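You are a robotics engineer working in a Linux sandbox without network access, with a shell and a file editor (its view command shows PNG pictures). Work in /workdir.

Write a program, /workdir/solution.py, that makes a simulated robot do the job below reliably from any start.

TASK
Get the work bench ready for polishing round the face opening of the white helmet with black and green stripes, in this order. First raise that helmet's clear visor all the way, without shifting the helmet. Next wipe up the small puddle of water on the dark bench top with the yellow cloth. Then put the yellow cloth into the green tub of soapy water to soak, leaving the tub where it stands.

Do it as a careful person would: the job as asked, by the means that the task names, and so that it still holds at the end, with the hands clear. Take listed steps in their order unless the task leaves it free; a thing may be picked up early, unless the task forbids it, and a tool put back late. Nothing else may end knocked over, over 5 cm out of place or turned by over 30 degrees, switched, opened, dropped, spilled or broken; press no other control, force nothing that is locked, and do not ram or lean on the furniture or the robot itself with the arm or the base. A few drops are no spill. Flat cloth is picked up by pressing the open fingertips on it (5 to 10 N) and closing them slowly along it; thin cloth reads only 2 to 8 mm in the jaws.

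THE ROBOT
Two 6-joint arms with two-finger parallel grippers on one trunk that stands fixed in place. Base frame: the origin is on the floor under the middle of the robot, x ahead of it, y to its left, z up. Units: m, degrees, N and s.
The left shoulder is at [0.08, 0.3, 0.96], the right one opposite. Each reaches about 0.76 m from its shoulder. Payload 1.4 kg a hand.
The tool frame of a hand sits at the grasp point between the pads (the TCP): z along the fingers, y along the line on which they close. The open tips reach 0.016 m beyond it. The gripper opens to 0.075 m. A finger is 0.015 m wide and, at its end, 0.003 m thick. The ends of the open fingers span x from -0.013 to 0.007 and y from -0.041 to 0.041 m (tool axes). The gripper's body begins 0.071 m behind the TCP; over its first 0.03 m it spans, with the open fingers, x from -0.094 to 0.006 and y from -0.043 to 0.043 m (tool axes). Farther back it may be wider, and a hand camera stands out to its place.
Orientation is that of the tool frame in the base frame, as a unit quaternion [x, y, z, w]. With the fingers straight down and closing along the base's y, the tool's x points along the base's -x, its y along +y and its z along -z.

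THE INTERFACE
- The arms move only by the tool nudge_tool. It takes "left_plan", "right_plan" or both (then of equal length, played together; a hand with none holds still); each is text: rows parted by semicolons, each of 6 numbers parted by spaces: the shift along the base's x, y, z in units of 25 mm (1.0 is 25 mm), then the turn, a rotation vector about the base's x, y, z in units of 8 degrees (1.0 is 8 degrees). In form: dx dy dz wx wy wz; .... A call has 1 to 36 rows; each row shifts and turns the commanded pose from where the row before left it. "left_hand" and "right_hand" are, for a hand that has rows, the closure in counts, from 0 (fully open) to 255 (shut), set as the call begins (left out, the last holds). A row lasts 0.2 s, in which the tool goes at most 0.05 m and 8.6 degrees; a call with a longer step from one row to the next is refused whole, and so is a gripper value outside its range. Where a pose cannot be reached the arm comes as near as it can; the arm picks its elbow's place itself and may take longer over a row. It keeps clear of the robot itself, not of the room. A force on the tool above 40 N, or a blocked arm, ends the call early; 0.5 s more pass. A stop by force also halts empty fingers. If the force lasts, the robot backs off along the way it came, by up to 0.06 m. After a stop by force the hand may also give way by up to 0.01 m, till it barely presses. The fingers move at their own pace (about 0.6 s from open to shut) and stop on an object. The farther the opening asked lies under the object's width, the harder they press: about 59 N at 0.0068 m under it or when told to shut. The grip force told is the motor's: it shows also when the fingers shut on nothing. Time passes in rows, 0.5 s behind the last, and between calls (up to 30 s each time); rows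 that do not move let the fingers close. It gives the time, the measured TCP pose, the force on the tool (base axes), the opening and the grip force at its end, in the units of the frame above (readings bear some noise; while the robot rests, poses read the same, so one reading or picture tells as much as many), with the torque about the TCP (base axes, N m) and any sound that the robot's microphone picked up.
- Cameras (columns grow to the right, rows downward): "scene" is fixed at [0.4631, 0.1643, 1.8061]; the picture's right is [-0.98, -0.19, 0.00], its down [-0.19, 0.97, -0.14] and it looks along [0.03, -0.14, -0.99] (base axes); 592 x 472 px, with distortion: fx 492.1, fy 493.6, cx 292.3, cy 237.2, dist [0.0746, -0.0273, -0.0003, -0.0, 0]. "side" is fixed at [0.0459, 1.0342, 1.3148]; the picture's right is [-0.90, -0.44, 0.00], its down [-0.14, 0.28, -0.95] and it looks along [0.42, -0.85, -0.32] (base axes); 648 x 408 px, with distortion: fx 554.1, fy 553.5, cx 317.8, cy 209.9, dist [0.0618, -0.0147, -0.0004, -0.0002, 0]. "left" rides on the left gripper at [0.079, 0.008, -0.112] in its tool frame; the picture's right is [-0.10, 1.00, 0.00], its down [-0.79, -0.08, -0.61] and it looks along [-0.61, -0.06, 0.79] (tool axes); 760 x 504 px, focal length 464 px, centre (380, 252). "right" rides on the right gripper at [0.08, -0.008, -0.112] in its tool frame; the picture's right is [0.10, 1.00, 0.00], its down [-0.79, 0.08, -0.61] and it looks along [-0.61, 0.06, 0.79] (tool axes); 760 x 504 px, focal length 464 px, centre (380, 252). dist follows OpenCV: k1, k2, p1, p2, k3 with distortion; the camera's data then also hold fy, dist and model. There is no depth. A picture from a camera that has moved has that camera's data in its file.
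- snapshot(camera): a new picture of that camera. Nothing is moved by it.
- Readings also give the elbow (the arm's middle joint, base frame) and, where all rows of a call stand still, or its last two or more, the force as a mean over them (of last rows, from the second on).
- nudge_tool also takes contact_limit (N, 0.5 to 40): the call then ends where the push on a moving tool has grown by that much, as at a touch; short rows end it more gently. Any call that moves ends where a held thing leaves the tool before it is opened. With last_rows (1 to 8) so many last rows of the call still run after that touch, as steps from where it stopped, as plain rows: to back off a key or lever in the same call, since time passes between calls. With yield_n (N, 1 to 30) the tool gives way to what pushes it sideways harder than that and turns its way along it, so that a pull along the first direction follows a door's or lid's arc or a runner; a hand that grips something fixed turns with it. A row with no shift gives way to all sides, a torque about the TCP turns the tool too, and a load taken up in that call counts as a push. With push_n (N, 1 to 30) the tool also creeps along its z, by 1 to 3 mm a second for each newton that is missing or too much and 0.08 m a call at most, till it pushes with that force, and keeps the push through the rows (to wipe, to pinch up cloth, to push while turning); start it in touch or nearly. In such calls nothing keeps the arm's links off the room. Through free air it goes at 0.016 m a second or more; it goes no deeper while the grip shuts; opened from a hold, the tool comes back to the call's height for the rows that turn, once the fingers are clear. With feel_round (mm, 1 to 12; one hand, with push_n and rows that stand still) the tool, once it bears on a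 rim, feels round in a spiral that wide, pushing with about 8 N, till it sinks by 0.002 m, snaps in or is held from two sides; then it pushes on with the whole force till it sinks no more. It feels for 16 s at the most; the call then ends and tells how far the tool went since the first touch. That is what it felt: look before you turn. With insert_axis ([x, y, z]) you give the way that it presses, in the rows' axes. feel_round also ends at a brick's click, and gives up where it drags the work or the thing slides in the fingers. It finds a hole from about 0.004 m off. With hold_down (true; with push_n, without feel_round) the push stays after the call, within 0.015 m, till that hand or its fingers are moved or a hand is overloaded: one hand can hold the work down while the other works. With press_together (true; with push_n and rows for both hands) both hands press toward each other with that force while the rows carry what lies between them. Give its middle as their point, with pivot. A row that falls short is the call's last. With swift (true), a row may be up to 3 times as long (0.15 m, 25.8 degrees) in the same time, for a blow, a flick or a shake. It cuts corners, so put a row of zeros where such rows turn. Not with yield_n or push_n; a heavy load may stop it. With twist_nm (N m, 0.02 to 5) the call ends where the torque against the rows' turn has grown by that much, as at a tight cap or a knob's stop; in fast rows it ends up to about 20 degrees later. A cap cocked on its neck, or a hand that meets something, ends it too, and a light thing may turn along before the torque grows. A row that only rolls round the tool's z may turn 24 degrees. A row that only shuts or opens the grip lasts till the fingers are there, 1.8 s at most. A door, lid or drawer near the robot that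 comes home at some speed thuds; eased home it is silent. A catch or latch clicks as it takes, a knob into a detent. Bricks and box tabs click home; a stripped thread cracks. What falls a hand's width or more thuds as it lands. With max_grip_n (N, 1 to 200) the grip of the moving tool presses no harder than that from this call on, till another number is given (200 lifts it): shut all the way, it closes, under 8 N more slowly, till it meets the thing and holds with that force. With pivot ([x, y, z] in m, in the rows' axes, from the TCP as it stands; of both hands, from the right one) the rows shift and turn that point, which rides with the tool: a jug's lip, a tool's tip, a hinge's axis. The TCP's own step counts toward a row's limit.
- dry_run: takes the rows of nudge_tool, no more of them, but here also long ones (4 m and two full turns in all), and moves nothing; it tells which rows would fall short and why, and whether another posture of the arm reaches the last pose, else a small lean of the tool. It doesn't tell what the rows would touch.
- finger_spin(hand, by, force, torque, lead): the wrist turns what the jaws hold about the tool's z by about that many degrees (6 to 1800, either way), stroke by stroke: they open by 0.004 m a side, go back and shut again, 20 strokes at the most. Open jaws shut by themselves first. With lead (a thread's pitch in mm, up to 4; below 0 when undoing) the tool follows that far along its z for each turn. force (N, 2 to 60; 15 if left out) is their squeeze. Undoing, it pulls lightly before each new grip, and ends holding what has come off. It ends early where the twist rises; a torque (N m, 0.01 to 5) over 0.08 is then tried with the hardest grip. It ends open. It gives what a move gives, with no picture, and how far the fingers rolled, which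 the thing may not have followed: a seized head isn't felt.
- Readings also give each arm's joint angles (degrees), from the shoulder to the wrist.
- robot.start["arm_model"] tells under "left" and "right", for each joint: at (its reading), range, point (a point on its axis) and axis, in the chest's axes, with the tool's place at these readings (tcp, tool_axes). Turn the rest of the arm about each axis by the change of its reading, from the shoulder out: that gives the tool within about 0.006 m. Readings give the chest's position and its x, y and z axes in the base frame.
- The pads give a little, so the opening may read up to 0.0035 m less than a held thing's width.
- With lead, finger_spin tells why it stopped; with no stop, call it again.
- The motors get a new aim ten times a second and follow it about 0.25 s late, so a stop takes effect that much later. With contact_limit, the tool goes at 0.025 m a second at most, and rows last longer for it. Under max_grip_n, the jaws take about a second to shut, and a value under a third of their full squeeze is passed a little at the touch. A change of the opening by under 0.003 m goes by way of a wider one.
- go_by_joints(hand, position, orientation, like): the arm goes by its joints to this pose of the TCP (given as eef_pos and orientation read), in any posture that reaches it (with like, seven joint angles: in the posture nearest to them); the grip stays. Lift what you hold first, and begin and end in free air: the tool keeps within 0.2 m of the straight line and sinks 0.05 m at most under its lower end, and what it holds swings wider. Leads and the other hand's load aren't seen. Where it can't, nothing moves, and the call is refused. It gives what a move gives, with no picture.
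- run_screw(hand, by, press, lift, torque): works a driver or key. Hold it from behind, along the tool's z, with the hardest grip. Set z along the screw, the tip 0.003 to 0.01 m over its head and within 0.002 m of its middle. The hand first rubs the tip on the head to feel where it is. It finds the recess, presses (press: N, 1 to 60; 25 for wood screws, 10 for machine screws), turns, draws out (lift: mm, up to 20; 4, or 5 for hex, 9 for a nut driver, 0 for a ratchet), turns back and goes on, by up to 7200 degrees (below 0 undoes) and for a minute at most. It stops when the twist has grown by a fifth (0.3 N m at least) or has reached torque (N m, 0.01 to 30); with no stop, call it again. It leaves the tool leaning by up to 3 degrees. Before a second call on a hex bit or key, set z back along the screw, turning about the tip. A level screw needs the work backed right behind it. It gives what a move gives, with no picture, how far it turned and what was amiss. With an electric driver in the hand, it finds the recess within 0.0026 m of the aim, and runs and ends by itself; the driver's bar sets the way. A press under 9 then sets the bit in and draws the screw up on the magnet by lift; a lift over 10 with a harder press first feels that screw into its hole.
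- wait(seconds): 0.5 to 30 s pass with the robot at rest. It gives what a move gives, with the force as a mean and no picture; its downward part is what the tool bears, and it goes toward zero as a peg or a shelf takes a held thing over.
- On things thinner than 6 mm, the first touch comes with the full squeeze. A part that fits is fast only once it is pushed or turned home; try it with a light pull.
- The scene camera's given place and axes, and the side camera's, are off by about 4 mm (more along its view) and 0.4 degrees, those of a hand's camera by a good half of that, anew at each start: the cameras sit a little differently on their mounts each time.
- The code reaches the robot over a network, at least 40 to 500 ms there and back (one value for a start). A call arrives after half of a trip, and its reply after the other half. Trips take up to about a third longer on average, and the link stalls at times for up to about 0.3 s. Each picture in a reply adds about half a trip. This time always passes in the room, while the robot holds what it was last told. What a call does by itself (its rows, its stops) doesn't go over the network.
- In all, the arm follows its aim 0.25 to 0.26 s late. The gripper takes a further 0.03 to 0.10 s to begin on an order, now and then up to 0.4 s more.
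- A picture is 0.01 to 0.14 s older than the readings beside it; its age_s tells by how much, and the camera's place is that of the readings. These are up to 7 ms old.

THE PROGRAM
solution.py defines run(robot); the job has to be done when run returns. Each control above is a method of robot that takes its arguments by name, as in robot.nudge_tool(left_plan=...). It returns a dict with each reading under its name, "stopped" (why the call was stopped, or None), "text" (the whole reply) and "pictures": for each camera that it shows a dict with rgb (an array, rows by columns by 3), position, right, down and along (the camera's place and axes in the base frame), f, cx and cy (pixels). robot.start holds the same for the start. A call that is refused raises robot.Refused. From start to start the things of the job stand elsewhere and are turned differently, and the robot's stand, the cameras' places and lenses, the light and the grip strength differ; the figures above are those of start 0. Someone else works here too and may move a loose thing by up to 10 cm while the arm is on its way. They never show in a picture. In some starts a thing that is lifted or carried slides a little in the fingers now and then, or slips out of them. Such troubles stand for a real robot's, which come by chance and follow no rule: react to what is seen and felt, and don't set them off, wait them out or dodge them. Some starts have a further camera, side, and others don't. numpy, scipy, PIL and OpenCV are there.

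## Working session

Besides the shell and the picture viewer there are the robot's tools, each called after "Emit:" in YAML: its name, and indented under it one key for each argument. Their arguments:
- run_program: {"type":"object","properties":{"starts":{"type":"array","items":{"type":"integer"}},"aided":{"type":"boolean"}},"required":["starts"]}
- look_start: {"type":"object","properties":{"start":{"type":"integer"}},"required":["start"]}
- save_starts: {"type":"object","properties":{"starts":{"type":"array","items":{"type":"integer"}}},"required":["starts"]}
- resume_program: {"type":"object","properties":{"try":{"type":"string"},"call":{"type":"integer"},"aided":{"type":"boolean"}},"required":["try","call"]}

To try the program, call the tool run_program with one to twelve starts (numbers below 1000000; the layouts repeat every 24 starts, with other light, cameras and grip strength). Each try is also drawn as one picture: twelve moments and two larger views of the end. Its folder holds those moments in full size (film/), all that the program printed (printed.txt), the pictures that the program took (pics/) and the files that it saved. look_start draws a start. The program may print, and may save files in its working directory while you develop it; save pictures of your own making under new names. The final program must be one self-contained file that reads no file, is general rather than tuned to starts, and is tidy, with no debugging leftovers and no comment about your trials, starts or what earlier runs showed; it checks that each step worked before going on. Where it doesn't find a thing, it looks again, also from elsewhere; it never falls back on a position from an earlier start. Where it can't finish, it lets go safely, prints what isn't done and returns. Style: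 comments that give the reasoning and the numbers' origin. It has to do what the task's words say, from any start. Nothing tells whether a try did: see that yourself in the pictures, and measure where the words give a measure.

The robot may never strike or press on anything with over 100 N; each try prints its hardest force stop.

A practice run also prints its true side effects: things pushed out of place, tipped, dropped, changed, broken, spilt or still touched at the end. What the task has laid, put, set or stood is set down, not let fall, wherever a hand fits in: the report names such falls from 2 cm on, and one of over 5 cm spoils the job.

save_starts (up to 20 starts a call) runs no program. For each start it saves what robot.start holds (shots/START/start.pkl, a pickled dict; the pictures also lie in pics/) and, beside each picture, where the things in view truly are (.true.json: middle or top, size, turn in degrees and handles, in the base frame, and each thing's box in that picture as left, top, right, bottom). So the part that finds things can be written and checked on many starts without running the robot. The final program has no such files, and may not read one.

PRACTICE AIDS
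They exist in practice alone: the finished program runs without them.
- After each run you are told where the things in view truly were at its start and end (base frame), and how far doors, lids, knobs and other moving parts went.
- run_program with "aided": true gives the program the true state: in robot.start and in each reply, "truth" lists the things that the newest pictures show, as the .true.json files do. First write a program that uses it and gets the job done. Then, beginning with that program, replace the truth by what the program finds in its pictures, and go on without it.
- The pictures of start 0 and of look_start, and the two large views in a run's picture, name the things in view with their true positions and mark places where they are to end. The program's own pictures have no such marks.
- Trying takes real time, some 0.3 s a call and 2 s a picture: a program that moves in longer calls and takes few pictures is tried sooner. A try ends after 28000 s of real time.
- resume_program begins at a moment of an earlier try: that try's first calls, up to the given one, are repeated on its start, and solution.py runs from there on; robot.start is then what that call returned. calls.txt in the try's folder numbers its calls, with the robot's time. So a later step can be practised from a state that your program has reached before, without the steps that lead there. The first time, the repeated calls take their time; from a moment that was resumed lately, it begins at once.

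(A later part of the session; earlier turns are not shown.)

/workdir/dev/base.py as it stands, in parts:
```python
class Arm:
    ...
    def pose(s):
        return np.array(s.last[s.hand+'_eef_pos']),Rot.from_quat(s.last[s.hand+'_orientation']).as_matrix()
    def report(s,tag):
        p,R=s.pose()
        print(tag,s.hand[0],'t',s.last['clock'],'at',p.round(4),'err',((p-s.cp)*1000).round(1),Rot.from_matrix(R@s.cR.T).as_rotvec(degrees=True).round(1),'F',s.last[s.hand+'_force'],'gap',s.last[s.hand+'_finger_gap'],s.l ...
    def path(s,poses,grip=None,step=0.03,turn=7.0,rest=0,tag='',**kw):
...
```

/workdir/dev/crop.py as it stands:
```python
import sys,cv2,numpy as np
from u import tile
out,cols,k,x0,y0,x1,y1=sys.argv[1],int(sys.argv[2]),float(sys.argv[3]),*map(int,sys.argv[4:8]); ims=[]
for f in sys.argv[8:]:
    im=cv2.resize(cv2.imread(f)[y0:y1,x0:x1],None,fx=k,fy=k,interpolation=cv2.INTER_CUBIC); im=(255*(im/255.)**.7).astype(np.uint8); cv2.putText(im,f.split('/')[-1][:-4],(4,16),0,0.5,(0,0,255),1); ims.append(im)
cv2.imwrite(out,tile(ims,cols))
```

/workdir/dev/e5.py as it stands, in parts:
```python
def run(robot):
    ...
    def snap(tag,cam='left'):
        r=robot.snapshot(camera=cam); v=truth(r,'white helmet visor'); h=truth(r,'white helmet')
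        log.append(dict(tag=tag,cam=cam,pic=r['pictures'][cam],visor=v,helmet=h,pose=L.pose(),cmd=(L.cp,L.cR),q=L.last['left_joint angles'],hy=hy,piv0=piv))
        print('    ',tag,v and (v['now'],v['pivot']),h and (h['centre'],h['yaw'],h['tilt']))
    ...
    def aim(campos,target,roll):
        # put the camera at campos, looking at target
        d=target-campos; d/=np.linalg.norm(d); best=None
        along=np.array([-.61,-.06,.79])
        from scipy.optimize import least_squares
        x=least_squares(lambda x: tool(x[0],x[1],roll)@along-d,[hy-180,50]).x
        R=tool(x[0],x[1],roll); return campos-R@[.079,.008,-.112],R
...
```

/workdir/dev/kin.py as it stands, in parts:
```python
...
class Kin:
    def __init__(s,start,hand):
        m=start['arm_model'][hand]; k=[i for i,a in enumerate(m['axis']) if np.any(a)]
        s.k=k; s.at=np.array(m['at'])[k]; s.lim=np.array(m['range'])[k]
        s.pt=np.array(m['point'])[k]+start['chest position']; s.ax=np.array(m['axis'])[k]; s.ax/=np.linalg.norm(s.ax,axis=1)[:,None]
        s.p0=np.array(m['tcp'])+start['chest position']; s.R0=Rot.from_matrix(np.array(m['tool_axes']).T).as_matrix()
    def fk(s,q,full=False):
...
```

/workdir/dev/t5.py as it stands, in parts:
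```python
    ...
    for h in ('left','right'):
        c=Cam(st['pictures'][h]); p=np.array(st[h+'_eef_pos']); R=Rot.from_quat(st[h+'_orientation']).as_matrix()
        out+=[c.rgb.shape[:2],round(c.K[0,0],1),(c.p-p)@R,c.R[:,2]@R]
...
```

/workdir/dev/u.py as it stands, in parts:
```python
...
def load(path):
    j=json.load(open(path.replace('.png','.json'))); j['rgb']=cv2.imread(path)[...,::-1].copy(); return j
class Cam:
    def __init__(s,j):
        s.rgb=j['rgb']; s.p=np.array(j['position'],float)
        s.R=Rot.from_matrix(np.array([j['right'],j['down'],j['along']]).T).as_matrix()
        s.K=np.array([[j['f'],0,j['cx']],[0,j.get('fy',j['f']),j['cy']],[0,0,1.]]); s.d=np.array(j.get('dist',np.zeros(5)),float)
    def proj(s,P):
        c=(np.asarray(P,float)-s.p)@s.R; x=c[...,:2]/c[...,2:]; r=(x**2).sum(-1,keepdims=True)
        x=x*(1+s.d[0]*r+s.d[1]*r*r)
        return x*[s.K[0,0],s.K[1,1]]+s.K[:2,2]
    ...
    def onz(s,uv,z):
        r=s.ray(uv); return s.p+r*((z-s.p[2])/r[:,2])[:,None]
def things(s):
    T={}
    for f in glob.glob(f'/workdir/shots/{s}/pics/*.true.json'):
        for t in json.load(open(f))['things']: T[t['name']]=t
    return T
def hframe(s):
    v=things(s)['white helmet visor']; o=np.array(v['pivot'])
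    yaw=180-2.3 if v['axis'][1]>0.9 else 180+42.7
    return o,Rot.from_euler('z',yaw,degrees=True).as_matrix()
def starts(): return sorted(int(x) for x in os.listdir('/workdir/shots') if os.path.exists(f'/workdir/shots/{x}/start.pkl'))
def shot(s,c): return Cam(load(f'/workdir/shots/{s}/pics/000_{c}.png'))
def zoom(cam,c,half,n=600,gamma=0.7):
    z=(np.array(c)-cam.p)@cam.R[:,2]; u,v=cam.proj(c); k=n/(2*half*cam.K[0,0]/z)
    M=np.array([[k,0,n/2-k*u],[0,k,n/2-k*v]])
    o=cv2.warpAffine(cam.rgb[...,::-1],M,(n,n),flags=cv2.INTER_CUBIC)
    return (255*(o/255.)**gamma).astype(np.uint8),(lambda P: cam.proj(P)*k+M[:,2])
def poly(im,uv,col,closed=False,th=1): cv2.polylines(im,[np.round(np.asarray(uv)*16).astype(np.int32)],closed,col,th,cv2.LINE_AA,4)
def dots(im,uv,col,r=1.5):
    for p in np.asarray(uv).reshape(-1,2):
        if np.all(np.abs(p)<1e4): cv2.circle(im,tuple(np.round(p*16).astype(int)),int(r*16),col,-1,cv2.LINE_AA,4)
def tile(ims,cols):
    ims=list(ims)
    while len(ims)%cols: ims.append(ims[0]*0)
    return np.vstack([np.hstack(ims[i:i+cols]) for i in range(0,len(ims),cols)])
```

View /workdir/dev/z.png

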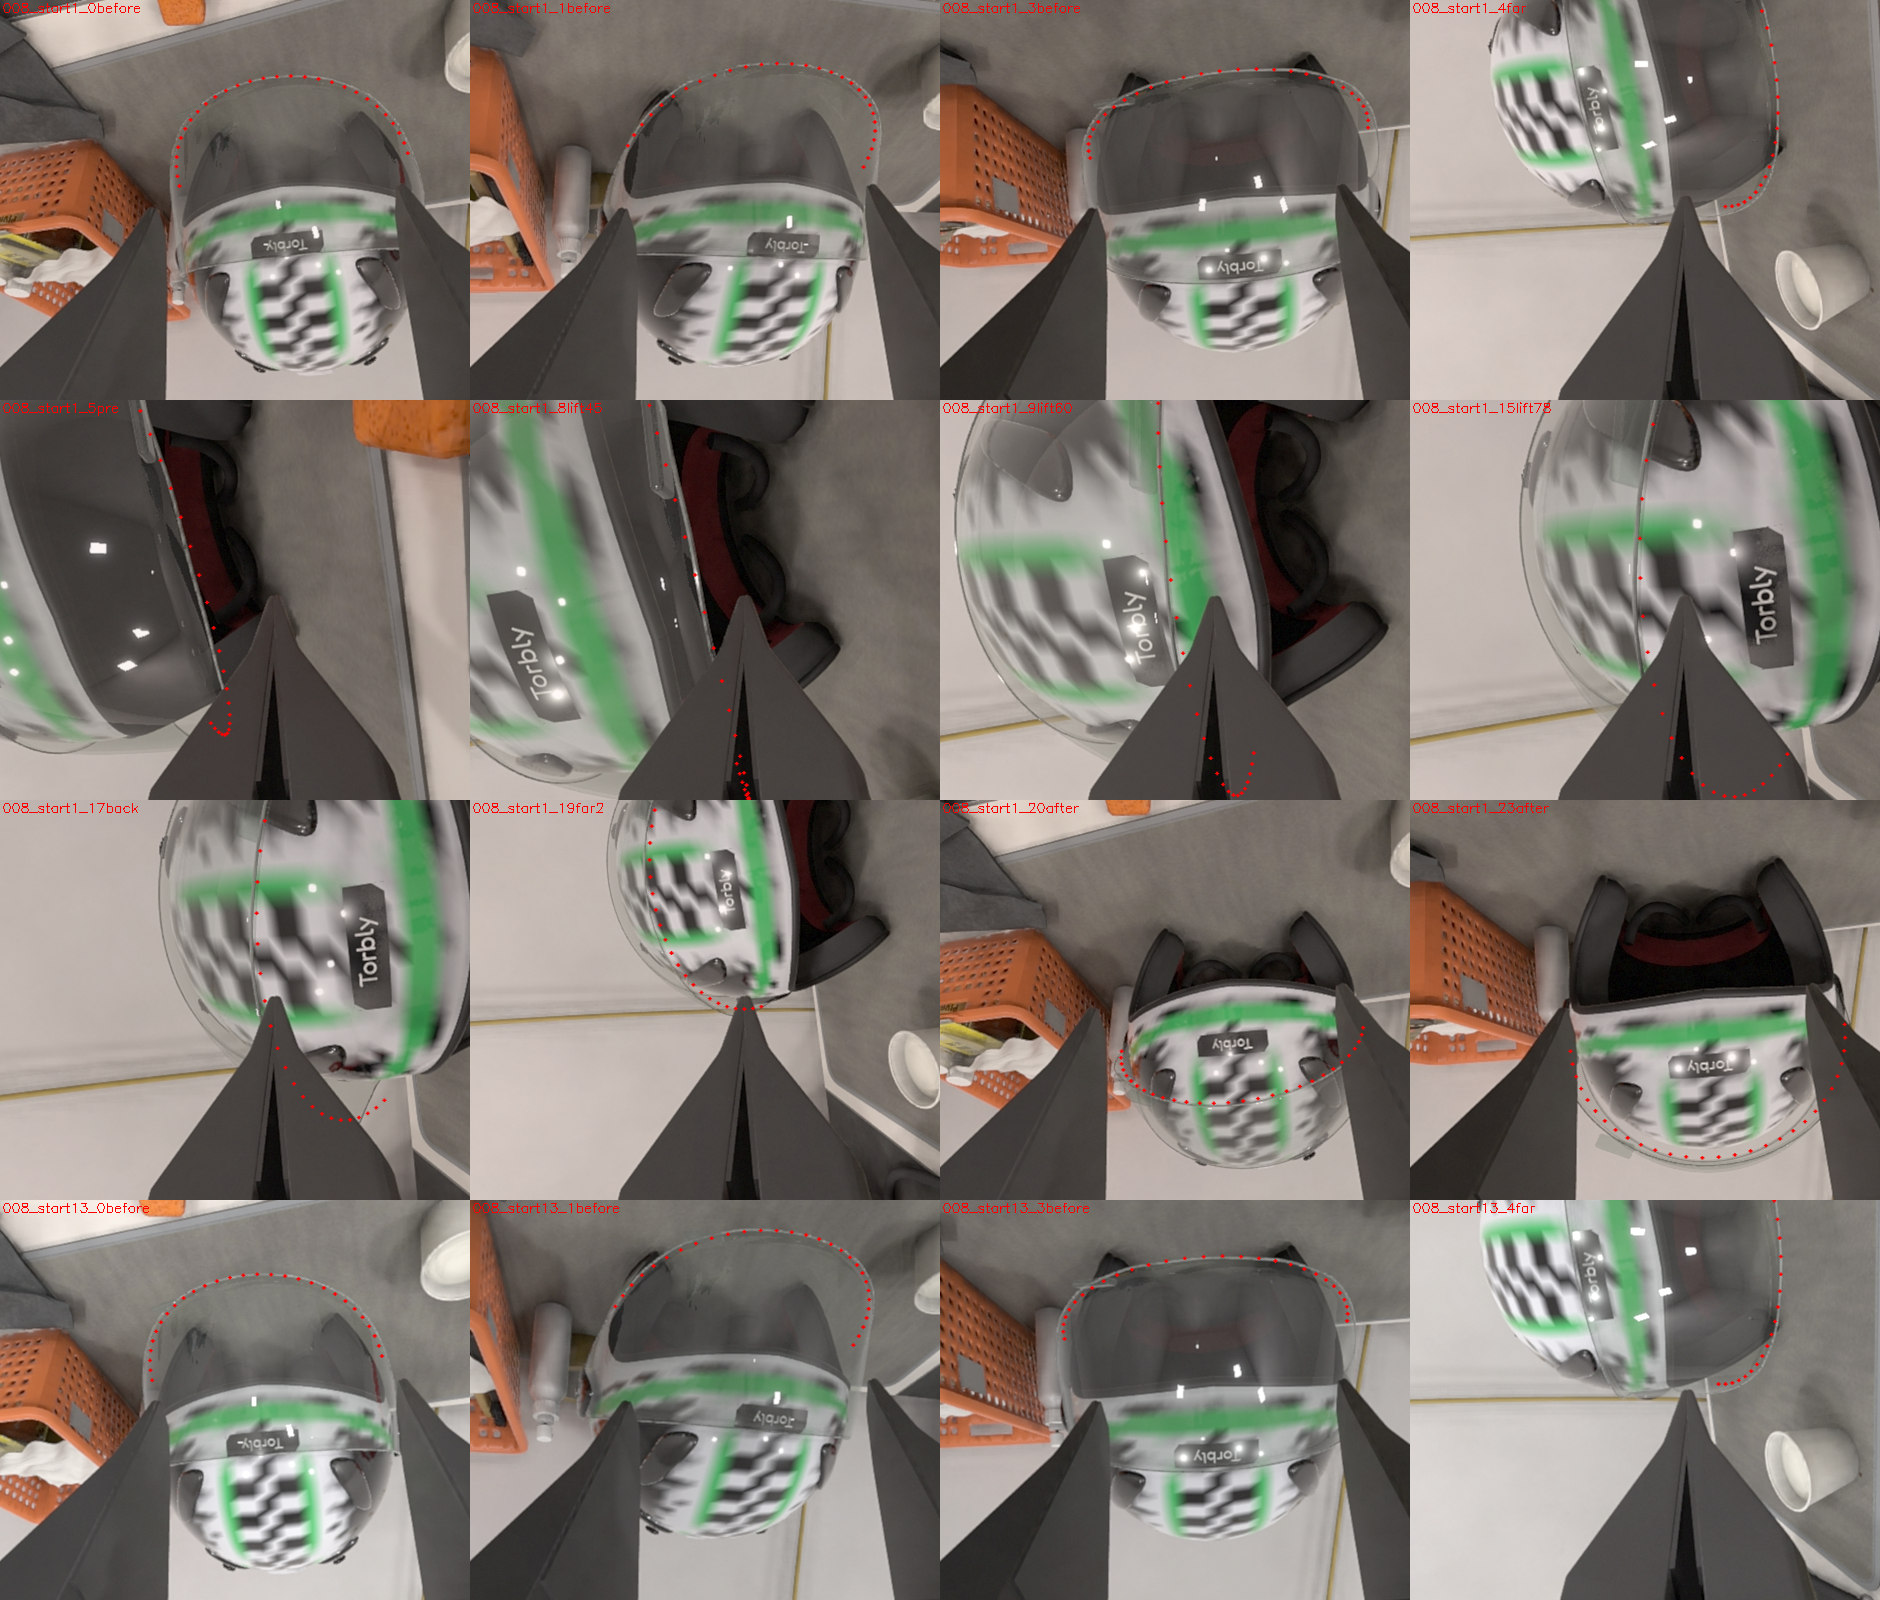

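```bash
mkdir -p /workdir/dev/src; cd /workdir/dev/src; cat > p1_core.py <<'E'
"""Raise the helmet's visor, wipe up the puddle with the yellow cloth, put the cloth to soak.

The left arm does the work; the right one only gets out of the way. The fixed cameras tell
roughly where things are, and the hand's camera checks each of them just before it is touched.
Lengths are in m and angles in degrees, in the base frame unless something else is said.
"""
import itertools

import cv2
import numpy as np
from scipy import ndimage
from scipy.optimize import least_squares
from scipy.spatial.transform import Rotation

BENCH = 0.75  # height of the bench top
X, Y, Z = np.eye(3)


class Unfinished(Exception):
    """A step cannot be done; the text says why."""


def about(axis, degrees):
    """Rotation matrix for a turn about a unit axis (Rodrigues' formula)."""
    k = np.array([[0, -axis[2], axis[1]], [axis[2], 0, -axis[0]], [-axis[1], axis[0], 0]])
    angle = np.radians(degrees)
    return np.eye(3) + np.sin(angle) * k + (1 - np.cos(angle)) * k @ k


def turn_between(old, new):
    """Rotation vector that takes one orientation to another."""
    return Rotation.from_matrix(new @ old.T).as_rotvec(degrees=True)


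def tool(heading, tilt, roll):
    """Fingers leaning from straight down (tilt 0) to level (90) toward a heading, then rolled."""
    return about(Z, heading) @ about(Y, 180 - tilt) @ about(Z, roll)


def bearing(vector):
    return np.degrees(np.arctan2(vector[1], vector[0]))


def wrap(degrees, period=360):
    return (degrees + period / 2) % period - period / 2


def length(vector):
    return np.linalg.norm(vector, axis=-1)


def grid(*axes):
    """All combinations of the given values, one to a row."""
    return np.stack(np.meshgrid(*axes, indexing="ij"), -1).reshape(-1, len(axes))


# ---------------------------------------------------------------------------------- the arm

def hand_outline(gap):
    """Points along the edges of the hand, about 1 cm apart, in the tool frame.

    The fingers are wedges and the body a box, sized as in the gripper's data; the rail, the
    wrist and the camera on its stalk are sized from pictures of the hand.
    """
    edges = []
    for side in (-1, 1):
        tip, root = side * (gap / 2 + 0.003), side * (gap / 2 + 0.035)
        edges += [((0.007, tip, 0.016), (0.006, root, -0.071)),
                  ((-0.013, tip, 0.016), (-0.094, root, -0.071)),
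                  ((0.006, side * 0.06, -0.075), (-0.094, side * 0.06, -0.075)),
                  ((0.006, side * 0.06, -0.1), (-0.094, side * 0.06, -0.1)),
                  ((0.0, side * 0.015, -0.12), (0.098, side * 0.022, -0.115)),
                  ((0.07, side * 0.022, -0.09), (0.1, side * 0.022, -0.13))]
    for x in (0.006, -0.094):
        edges += [((x, -0.06, -0.075), (x, 0.06, -0.075))]
    for x, y in ((-0.009, 0), (-0.079, 0), (-0.044, 0.035), (-0.044, -0.035)):
        edges += [((x, y, -0.1), (x, y, -0.2))]
    return np.vstack([np.linspace(a, b, 2 + int(length(np.subtract(a, b)) / 0.01)) for a, b in edges])


class Chain:
    """The arm's kinematics, from the model that the robot hands over at the start."""

    def __init__(self, start, side):
        model, chest = start["arm_model"][side], np.array(start["chest position"])
        self.used = [i for i, axis in enumerate(model["axis"]) if np.any(axis)]
        self.at, self.limits, points, axes = (
            np.array(model[key], float)[self.used] for key in ("at", "range", "point", "axis"))
        self.points, self.axes = points + chest, axes / length(axes)[:, None]
        self.tcp = np.array(model["tcp"]) + chest
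        self.rot = Rotation.from_matrix(np.array(model["tool_axes"]).T).as_matrix()

    def forward(self, joints):
        """The tool's position and orientation, and a point on and the way of each joint axis."""
        rot, shift, points, axes = np.eye(3), np.zeros(3), [], []
        for point, axis, angle in zip(self.points, self.axes, joints - self.at):
            points.append(rot @ point + shift)
            axes.append(rot @ axis)
            step = about(axis, angle)
            shift, rot = shift + rot @ (point - step @ point), rot @ step
        return rot @ self.tcp + shift, rot @ self.rot, np.array(points), np.array(axes)

    def solve(self, pos, rot, joints=None):
        """Joint angles for a pose, or None. They keep 3 degrees off the stops, where the soft
        joints would fall short."""
        joints = self.at if joints is None else joints
        for _ in range(30):
            now, now_rot, points, axes = self.forward(joints)
            # A radian counts as 0.2 m, about the hand's length.
            error = np.r_[pos - now, 0.2 * np.radians(turn_between(now_rot, rot))]
            if length(error) < 3e-4:
                return joints
            jac = np.vstack([np.cross(axes, now - points).T, 0.2 * axes.T])
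            step = np.degrees(np.linalg.solve(jac.T @ jac + 1e-4 * np.eye(6), jac.T @ error))
            joints = np.clip(joints + step * min(1, 30 / np.abs(step).max()),
                             self.limits[:, 0] + 3, self.limits[:, 1] - 3)
        return None

    def heading(self, pos):
        """The way that the arm's plane faces when the hand is at pos."""
        return bearing(pos - self.points[0])

    def outline(self, joints, gap):
        """Points on the hand, on the wrist's motor and on the underside of the forearm."""
        pos, rot, points, axes = self.forward(joints)
        around = np.vstack([np.eye(3), -np.eye(3)])
        motor = np.linspace(points[5] - 0.02 * axes[4], points[5] + 0.045 * axes[4], 4)
        links = np.vstack([motor, np.linspace(points[5], points[3], 5), np.linspace(points[3], points[2], 10)])
        return np.vstack([pos + hand_outline(gap) @ rot.T, (links[:, None] + 0.035 * around).reshape(-1, 3)])


class Arm:
    """Moves one arm. Rows are steps from the commanded pose, so that pose is kept in `aim`."""

    def __init__(self, robot, side):
        self.robot, self.side, self.reading = robot, side, robot.start
        self.chain = Chain(robot.start, side)
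        self.aim = self.pos, self.rot

    @property
    def pos(self):
        return np.array(self.reading[self.side + "_eef_pos"])

    @property
    def rot(self):
        return Rotation.from_quat(self.reading[self.side + "_orientation"]).as_matrix()

    @property
    def joints(self):
        return np.array(self.reading[self.side + "_joint angles"])[self.chain.used]

    @property
    def gap(self):
        return self.reading[self.side + "_finger_gap"]

    def follow(self, poses, step=0.035, rest=0, grip=None, **options):
        """Run through the poses in rows of at most `step` and 7.5 degrees, then stand for `rest`
        rows. Returns False if the call was stopped."""
        rows = []
        for pos, rot in poses:
            shift, turn = pos - self.aim[0], turn_between(self.aim[1], rot)
            count = int(max(length(shift) / step, length(turn) / 7.5)) + 1
            rows += [np.r_[shift / 0.025, turn / 8] / count] * count
            self.aim = pos, rot
        rows += [np.zeros(6)] * rest
        if grip is not None:
            options[self.side + "_hand"] = grip
        for first in range(0, len(rows), 36):
            plan = ";".join(" ".join(f"{v:.4f}" for v in row) for row in rows[first:first + 36])
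            self.reading = self.robot.nudge_tool(**{self.side + "_plan": plan}, **options)
            trace("move", self, options)  #DBG
            if self.reading["stopped"]:
                self.aim = self.pos, self.rot
                return False
        return True

    def shift(self, by, **options):
        return self.follow([(self.aim[0] + by, self.aim[1])], **options)

    def move(self, poses, **options):
        """Follow poses through free air. Friction leaves the tool within about 8 mm and 2 degrees
        of its aim; more means that `aim` was lost (a push, a row that fell short), so the rest of
        the way is taken from the measured pose."""
        pos, rot = poses[-1]
        for _ in range(3):
            if not self.follow(poses, **options):
                raise Unfinished(f"the {self.side} arm was stopped: {self.reading['stopped']}")
            if length(pos - self.pos) < 0.009 and length(turn_between(self.rot, rot)) < 2.5:
                return
            self.aim = self.pos, self.rot
            poses = poses[np.argmin([length(p - self.pos) for p, _ in poses]):]
        if length(pos - self.pos) > 0.025:
            raise Unfinished(f"the {self.side} arm does not get to {pos.round(2)}")


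# ---------------------------------------------------------------------------------- pictures

# What the open and the shut fingers cover in the left hand's picture (pixels).
OPEN_FINGERS = [(246, 207), (270, 210), (270, 490), (380, 485), (385, 420), (520, 410), (494, 182), (508, 182),
                (560, 240), (685, 335), (760, 440), (760, 504), (100, 504), (40, 435), (195, 275)]
SHUT_FINGERS = [(366, 195), (386, 195), (400, 250), (492, 360), (520, 430), (520, 465), (635, 465), (650, 504),
                (150, 504), (178, 432), (240, 425), (248, 385), (345, 255)]


def white_balance(rgb):
    """Most of this room is grey, so the mean of the nearly grey pixels is the colour cast."""
    image, gain = rgb.astype(np.float32), np.ones(3)
    pixels = image[::4, ::4].reshape(-1, 3)
    pixels = pixels[(pixels.min(1) > 25) & (pixels.max(1) < 245)]
    for tolerance in (0.5, 0.2, 0.1):
        balanced = pixels * gain
        grey = pixels[np.ptp(balanced, axis=1) < tolerance * balanced.mean(1)]
        if len(grey) > 50:
            gain = grey.mean() / grey.mean(0)
    return image * gain.astype(np.float32)


def sample(image, uv):
    """The image's values at pixel positions, interpolated."""
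    if image.ndim == 3:
        return np.stack([sample(image[..., i], uv) for i in range(image.shape[2])], -1)
    return ndimage.map_coordinates(image, [uv[..., 1], uv[..., 0]], order=1, mode="nearest")


class Picture:
    """A picture with its camera. `tcp` and `gap` are given for the hand's camera."""

    def __init__(self, data, tcp=None, gap=None):
        self.rgb, self.tcp = white_balance(np.asarray(data["rgb"])), tcp
        self.grey = self.rgb.mean(2)
        self.origin = np.array(data["position"], float)
        self.axes = Rotation.from_matrix(np.array([data["right"], data["down"], data["along"]]).T).as_matrix()
        self.lens = np.array([[data["f"], 0, data["cx"]], [0, data.get("fy", data["f"]), data["cy"]], [0, 0, 1.0]])
        self.dist = np.array(data.get("dist", np.zeros(5)), float)
        self.free = np.ones(self.grey.shape, np.uint8)
        if tcp is not None:
            cv2.fillPoly(self.free, [np.array(OPEN_FINGERS if gap > 0.03 else SHUT_FINGERS)], 0)
            self.free = cv2.erode(self.free, np.ones((21, 21), np.uint8))
        self.free[:2] = self.free[-2:] = self.free[:, :2] = self.free[:, -2:] = 0

    def project(self, points):
        local = (points - self.origin) @ self.axes
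        xy = local[..., :2] / np.maximum(local[..., 2:], 1e-3)
        r2 = np.minimum((xy ** 2).sum(-1, keepdims=True), 1.5)  # the lens model folds back far outside
        return xy * (1 + self.dist[0] * r2 + self.dist[1] * r2 ** 2) * np.diag(self.lens)[:2] + self.lens[:2, 2]

    def shows(self, uv):
        """Whether pixel positions lie in the picture and beside the fingers."""
        index = np.clip(uv, 0, np.array(self.free.shape[::-1]) - 1).astype(int)
        return self.free[index[..., 1], index[..., 0]] > 0

    def onto(self, uv, height):
        """Where the pixels' rays meet a level plane."""
        xy = cv2.undistortPoints(np.asarray(uv, float).reshape(-1, 1, 2), self.lens, self.dist).reshape(-1, 2)
        rays = np.c_[xy, np.ones(len(xy))] @ self.axes.T
        return self.origin + rays * ((height - self.origin[2]) / rays[:, 2:])

    def scale(self, point):
        """Pixels to a metre at a point."""
        return self.lens[0, 0] / max(length(point - self.origin), 0.05)


E
cat > dbg.py <<'E'
import pickle as _pk  #DBG
LOG = []  #DBG
def trace(tag, *a, **k):  #DBG
    if tag == "move":  #DBG
        s, o = a; print("   ", s.side[0], "t", s.reading["clock"], s.pos.round(3), "err", ((s.pos - s.aim[0]) * 1000).round(), turn_between(s.aim[1], s.rot).round(1), "gap", s.gap, s.reading["stopped"] or "", {k: v for k, v in o.items()} or "", [l[:150] for l in s.reading["text"].split("\n") if not l.startswith(("left", "right", "chest", "clock"))] or "", file=open("moves.txt", "a"))  #DBG
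    else:  #DBG
        t = " ".join([tag] + [str(np.round(x, 4)) if isinstance(x, (float, np.ndarray, np.floating)) else str(x) for x in a]); print(t, file=open("moves.txt", "a")); print(t, file=open("log.txt", "a"))  #DBG
E
cd ..; cat > t9.py <<'E'
from u import *
exec(open('src/p1_core.py').read())
st=pickle.load(open('/workdir/shots/0/start.pkl','rb')); ch=Chain(st,'left')
L=pickle.load(open('/workdir/runs/006_start0/log.pkl','rb')); ims=[]
for f,i,g in(('133',-3,.075),('138',-2,.075),('141',-1,0)):
    c=Cam(load(f'/workdir/runs/006_start0/pics/{f}_side.png')); q=np.array(L[i][3]['left_joint angles'])[ch.used]
    im,pr=zoom(c,ch.forward(q)[2][5],.24,600); dots(im,pr(ch.outline(q,g)),(0,0,255),1); ims.append(im)
B=grid([-.12,.12],[-.42,.42],[.86,.80])
for s in (2,5,9):
    c=shot(s,'scene'); im,pr=zoom(c,[0.1,0,.86],.6,600)
    for a,b in itertools.combinations(B,2):
        if (a!=b).sum()==1: poly(im,pr(np.linspace(a,b,9)),(0,0,255))
    ims.append(im)
cv2.imwrite('z.png',tile(ims,3))
E
python t9.py
```

```text
(no output)
```

View /workdir/dev/z.png

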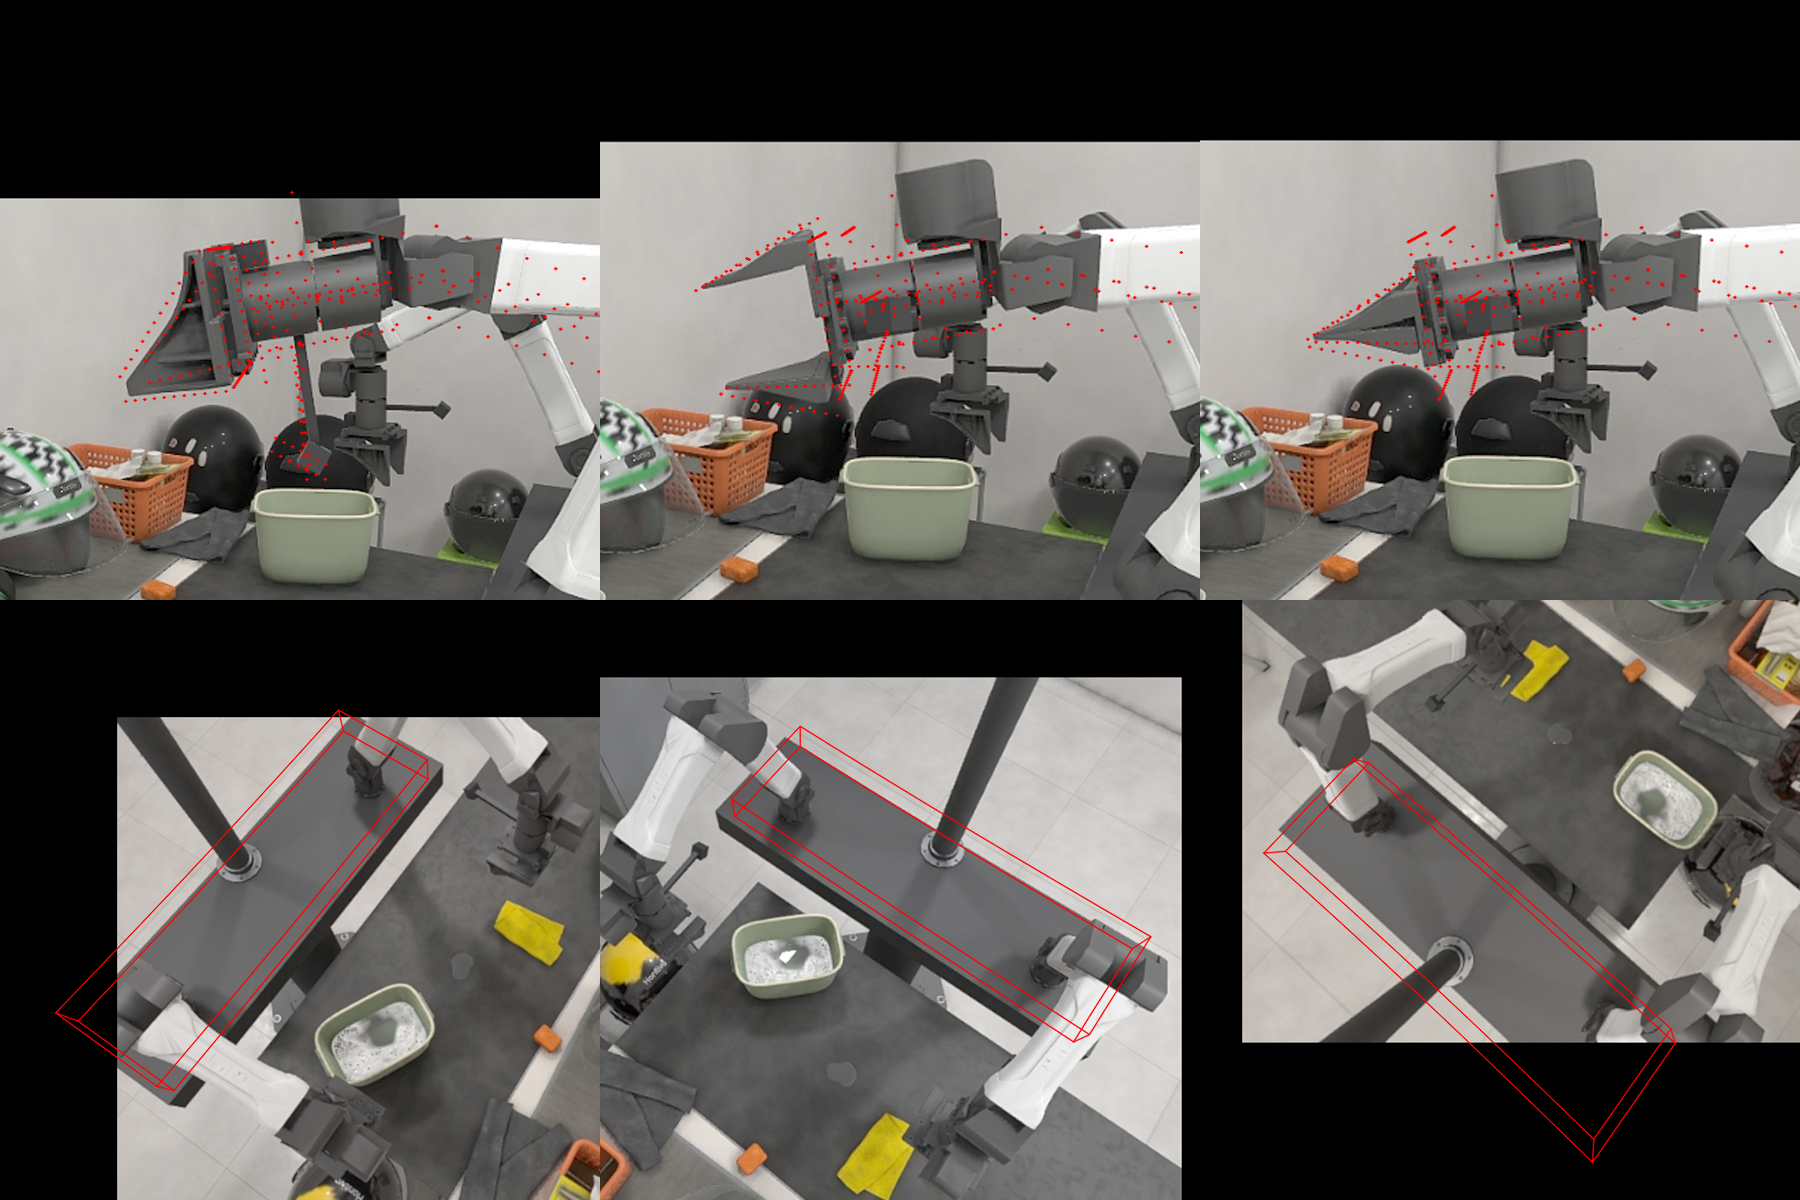

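```bash
cd /workdir/dev; cat > t9.py <<'E'
from u import *
def unz(s,uv,col):
    c=shot(s,'scene'); C=np.array([0.1,0,.86]); z=(C-c.p)@c.R[:,2]; u,v=c.proj(C); k=600/(1.2*c.K[0,0]/z)
    return c,(np.array(uv)-[600*col,600]-[300-k*u,300-k*v])/k
for s,col,uv in((2,0,(443,762)),(2,0,(187,1095)),(2,0,(355,715)),(5,1,(718,812)),(5,1,(789,738)),(9,2,(1279,829)),(9,2,(1367,747))):
    c,p=unz(s,uv,col); print(s,[c.onz(p,z)[0].round(3) for z in(.82,.85,.88)])
E
python t9.py; python crop.py z.png 2 2.5 130 60 430 340 ../shots/1/pics/000_scene.png ../shots/13/pics/000_scene.png ../shots/18/pics/000_scene.png ../shots/6/pics/000_side.png
```

```text
2 [array([0.134, 0.463, 0.82 ]), array([0.149, 0.441, 0.85 ]), array([0.163, 0.419, 0.88 ])]
2 [array([ 0.156, -0.41 ,  0.82 ]), array([ 0.17 , -0.405,  0.85 ]), array([ 0.184, -0.4  ,  0.88 ])]
2 [array([-0.108,  0.458,  0.82 ]), array([-0.087,  0.436,  0.85 ]), array([-0.065,  0.414,  0.88 ])]
5 [array([ 0.144, -0.444,  0.82 ]), array([ 0.158, -0.426,  0.85 ]), array([ 0.172, -0.409,  0.88 ])]
5 [array([-0.108, -0.442,  0.82 ]), array([-0.086, -0.424,  0.85 ]), array([-0.065, -0.407,  0.88 ])]
9 [array([-0.088,  0.452,  0.82 ]), array([-0.074,  0.436,  0.85 ]), array([-0.061,  0.419,  0.88 ])]
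9 [array([0.147, 0.436, 0.82 ]), array([0.153, 0.42 , 0.85 ]), array([0.16 , 0.405, 0.88 ])]
```

```bash
cd /workdir/dev; python - <<'E'
from u import *
for s in starts():
    o,R=hframe(s); T=things(s); p=o+R@[.469,.031,-.126]; t=T.get('green tub'); c=T.get('yellow polishing cloth')
    print(s,o[:2],'puddle',p[:2].round(3),'cloth',c['centre'][:2],'tub',t['centre'][:2],t['yaw'],'r %.2f'%np.hypot(t['centre'][0]-.06,t['centre'][1]-.3))
E
python - <<'E'
import re
f='/workdir/dev/src/p1_core.py'; s=open(f).read()
s=s.replace('''(0.006, side * 0.06, -0.075), (-0.094, side * 0.06, -0.075)''','''(0.006, side * 0.043, -0.071), (-0.094, side * 0.043, -0.071)''')
s=s.replace('''(0.006, side * 0.06, -0.1), (-0.094, side * 0.06, -0.1)''','''(0.006, side * 0.043, -0.101), (-0.094, side * 0.043, -0.101)''')
s=s.replace('''((x, -0.06, -0.075), (x, 0.06, -0.075))''','''((x, -0.043, -0.071), (x, 0.043, -0.071))''')
s=s.replace('''((0.0, side * 0.015, -0.12), (0.098, side * 0.022, -0.115)),
                  ((0.07, side * 0.022, -0.09), (0.1, side * 0.022, -0.13))]''','''((0.0, side * 0.008, -0.13), (0.07, side * 0.008, -0.12)),
                  ((0.062, side * 0.022, -0.1), (0.098, side * 0.022, -0.11)),
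                  ((0.098, side * 0.022, -0.11), (0.1, side * 0.022, -0.135))]''')
s=s.replace('''motor = np.linspace(points[5] - 0.02 * axes[4], points[5] + 0.045 * axes[4], 4)''','''motor = np.linspace(points[4] - 0.04 * axes[4], points[4] + 0.035 * axes[4], 4)''')
s=s.replace('''sized as in the gripper's data; the rail, the
    wrist and''','''sized as in the gripper's data; the
    wrist and''')
open(f,'w').write(s)
E
```

```text
0 [0.902 0.16 ] puddle [0.432 0.148] cloth [0.513, 0.293] tub [0.475, -0.095] -67.0 r 0.57
1 [0.56  0.715] puddle [0.236 0.374] cloth [0.191, 0.535] tub [0.305, 0.107] 94.0 r 0.31
2 [0.902 0.11 ] puddle [0.432 0.098] cloth [0.513, 0.243] tub [0.391, -0.137] 153.0 r 0.55
3 [0.902 0.11 ] puddle [0.432 0.098] cloth [0.513, 0.243] tub [0.439, -0.077] -173.0 r 0.53
5 [0.902 0.11 ] puddle [0.432 0.098] cloth [0.513, 0.243] tub [0.326, -0.114] -134.0 r 0.49
6 [0.56  0.715] puddle [0.236 0.374] cloth [0.191, 0.535] tub [0.388, 0.083] -154.0 r 0.39
7 [0.852 0.11 ] puddle [0.382 0.098] cloth [0.463, 0.243] tub [0.363, -0.162] 28.0 r 0.55
8 [0.852 0.06 ] puddle [0.382 0.048] cloth [0.463, 0.193] tub [0.388, -0.17] -175.0 r 0.57
9 [0.902 0.16 ] puddle [0.432 0.148] cloth [0.513, 0.293] tub [0.457, -0.13] -179.0 r 0.59
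10 [0.852 0.11 ] puddle [0.382 0.098] cloth [0.463, 0.243] tub [0.422, -0.054] -73.0 r 0.51
11 [0.902 0.16 ] puddle [0.432 0.148] cloth [0.513, 0.293] tub [0.423, -0.157] 127.0 r 0.58
12 [0.902 0.06 ] puddle [0.432 0.048] cloth [0.513, 0.193] tub [0.468, -0.183] -146.0 r 0.63
13 [0.631 0.715] puddle [0.307 0.374] cloth [0.262, 0.535] tub [0.443, 0.054] 125.0 r 0.46
14 [0.902 0.16 ] puddle [0.432 0.148] cloth [0.513, 0.293] tub [0.484, -0.085] -135.0 r 0.57
15 [0.902 0.11 ] puddle [0.432 0.098] cloth [0.513, 0.243] tub [0.378, -0.109] 98.0 r 0.52
17 [0.902 0.16 ] puddle [0.432 0.148] cloth [0.513, 0.293] tub [0.41, -0.127] 55.0 r 0.55
18 [0.595 0.751] puddle [0.271 0.41 ] cloth [0.227, 0.57] tub [0.448, 0.25] 82.0 r 0.39
19 [0.902 0.11 ] puddle [0.432 0.098] cloth [0.513, 0.243] tub [0.315, -0.135] -128.0 r 0.50
20 [0.902 0.06 ] puddle [0.432 0.048] cloth [0.513, 0.193] tub [0.338, -0.115] 0.0 r 0.50
21 [0.902 0.06 ] puddle [0.432 0.048] cloth [0.513, 0.193] tub [0.423, -0.129] 106.0 r 0.56
```

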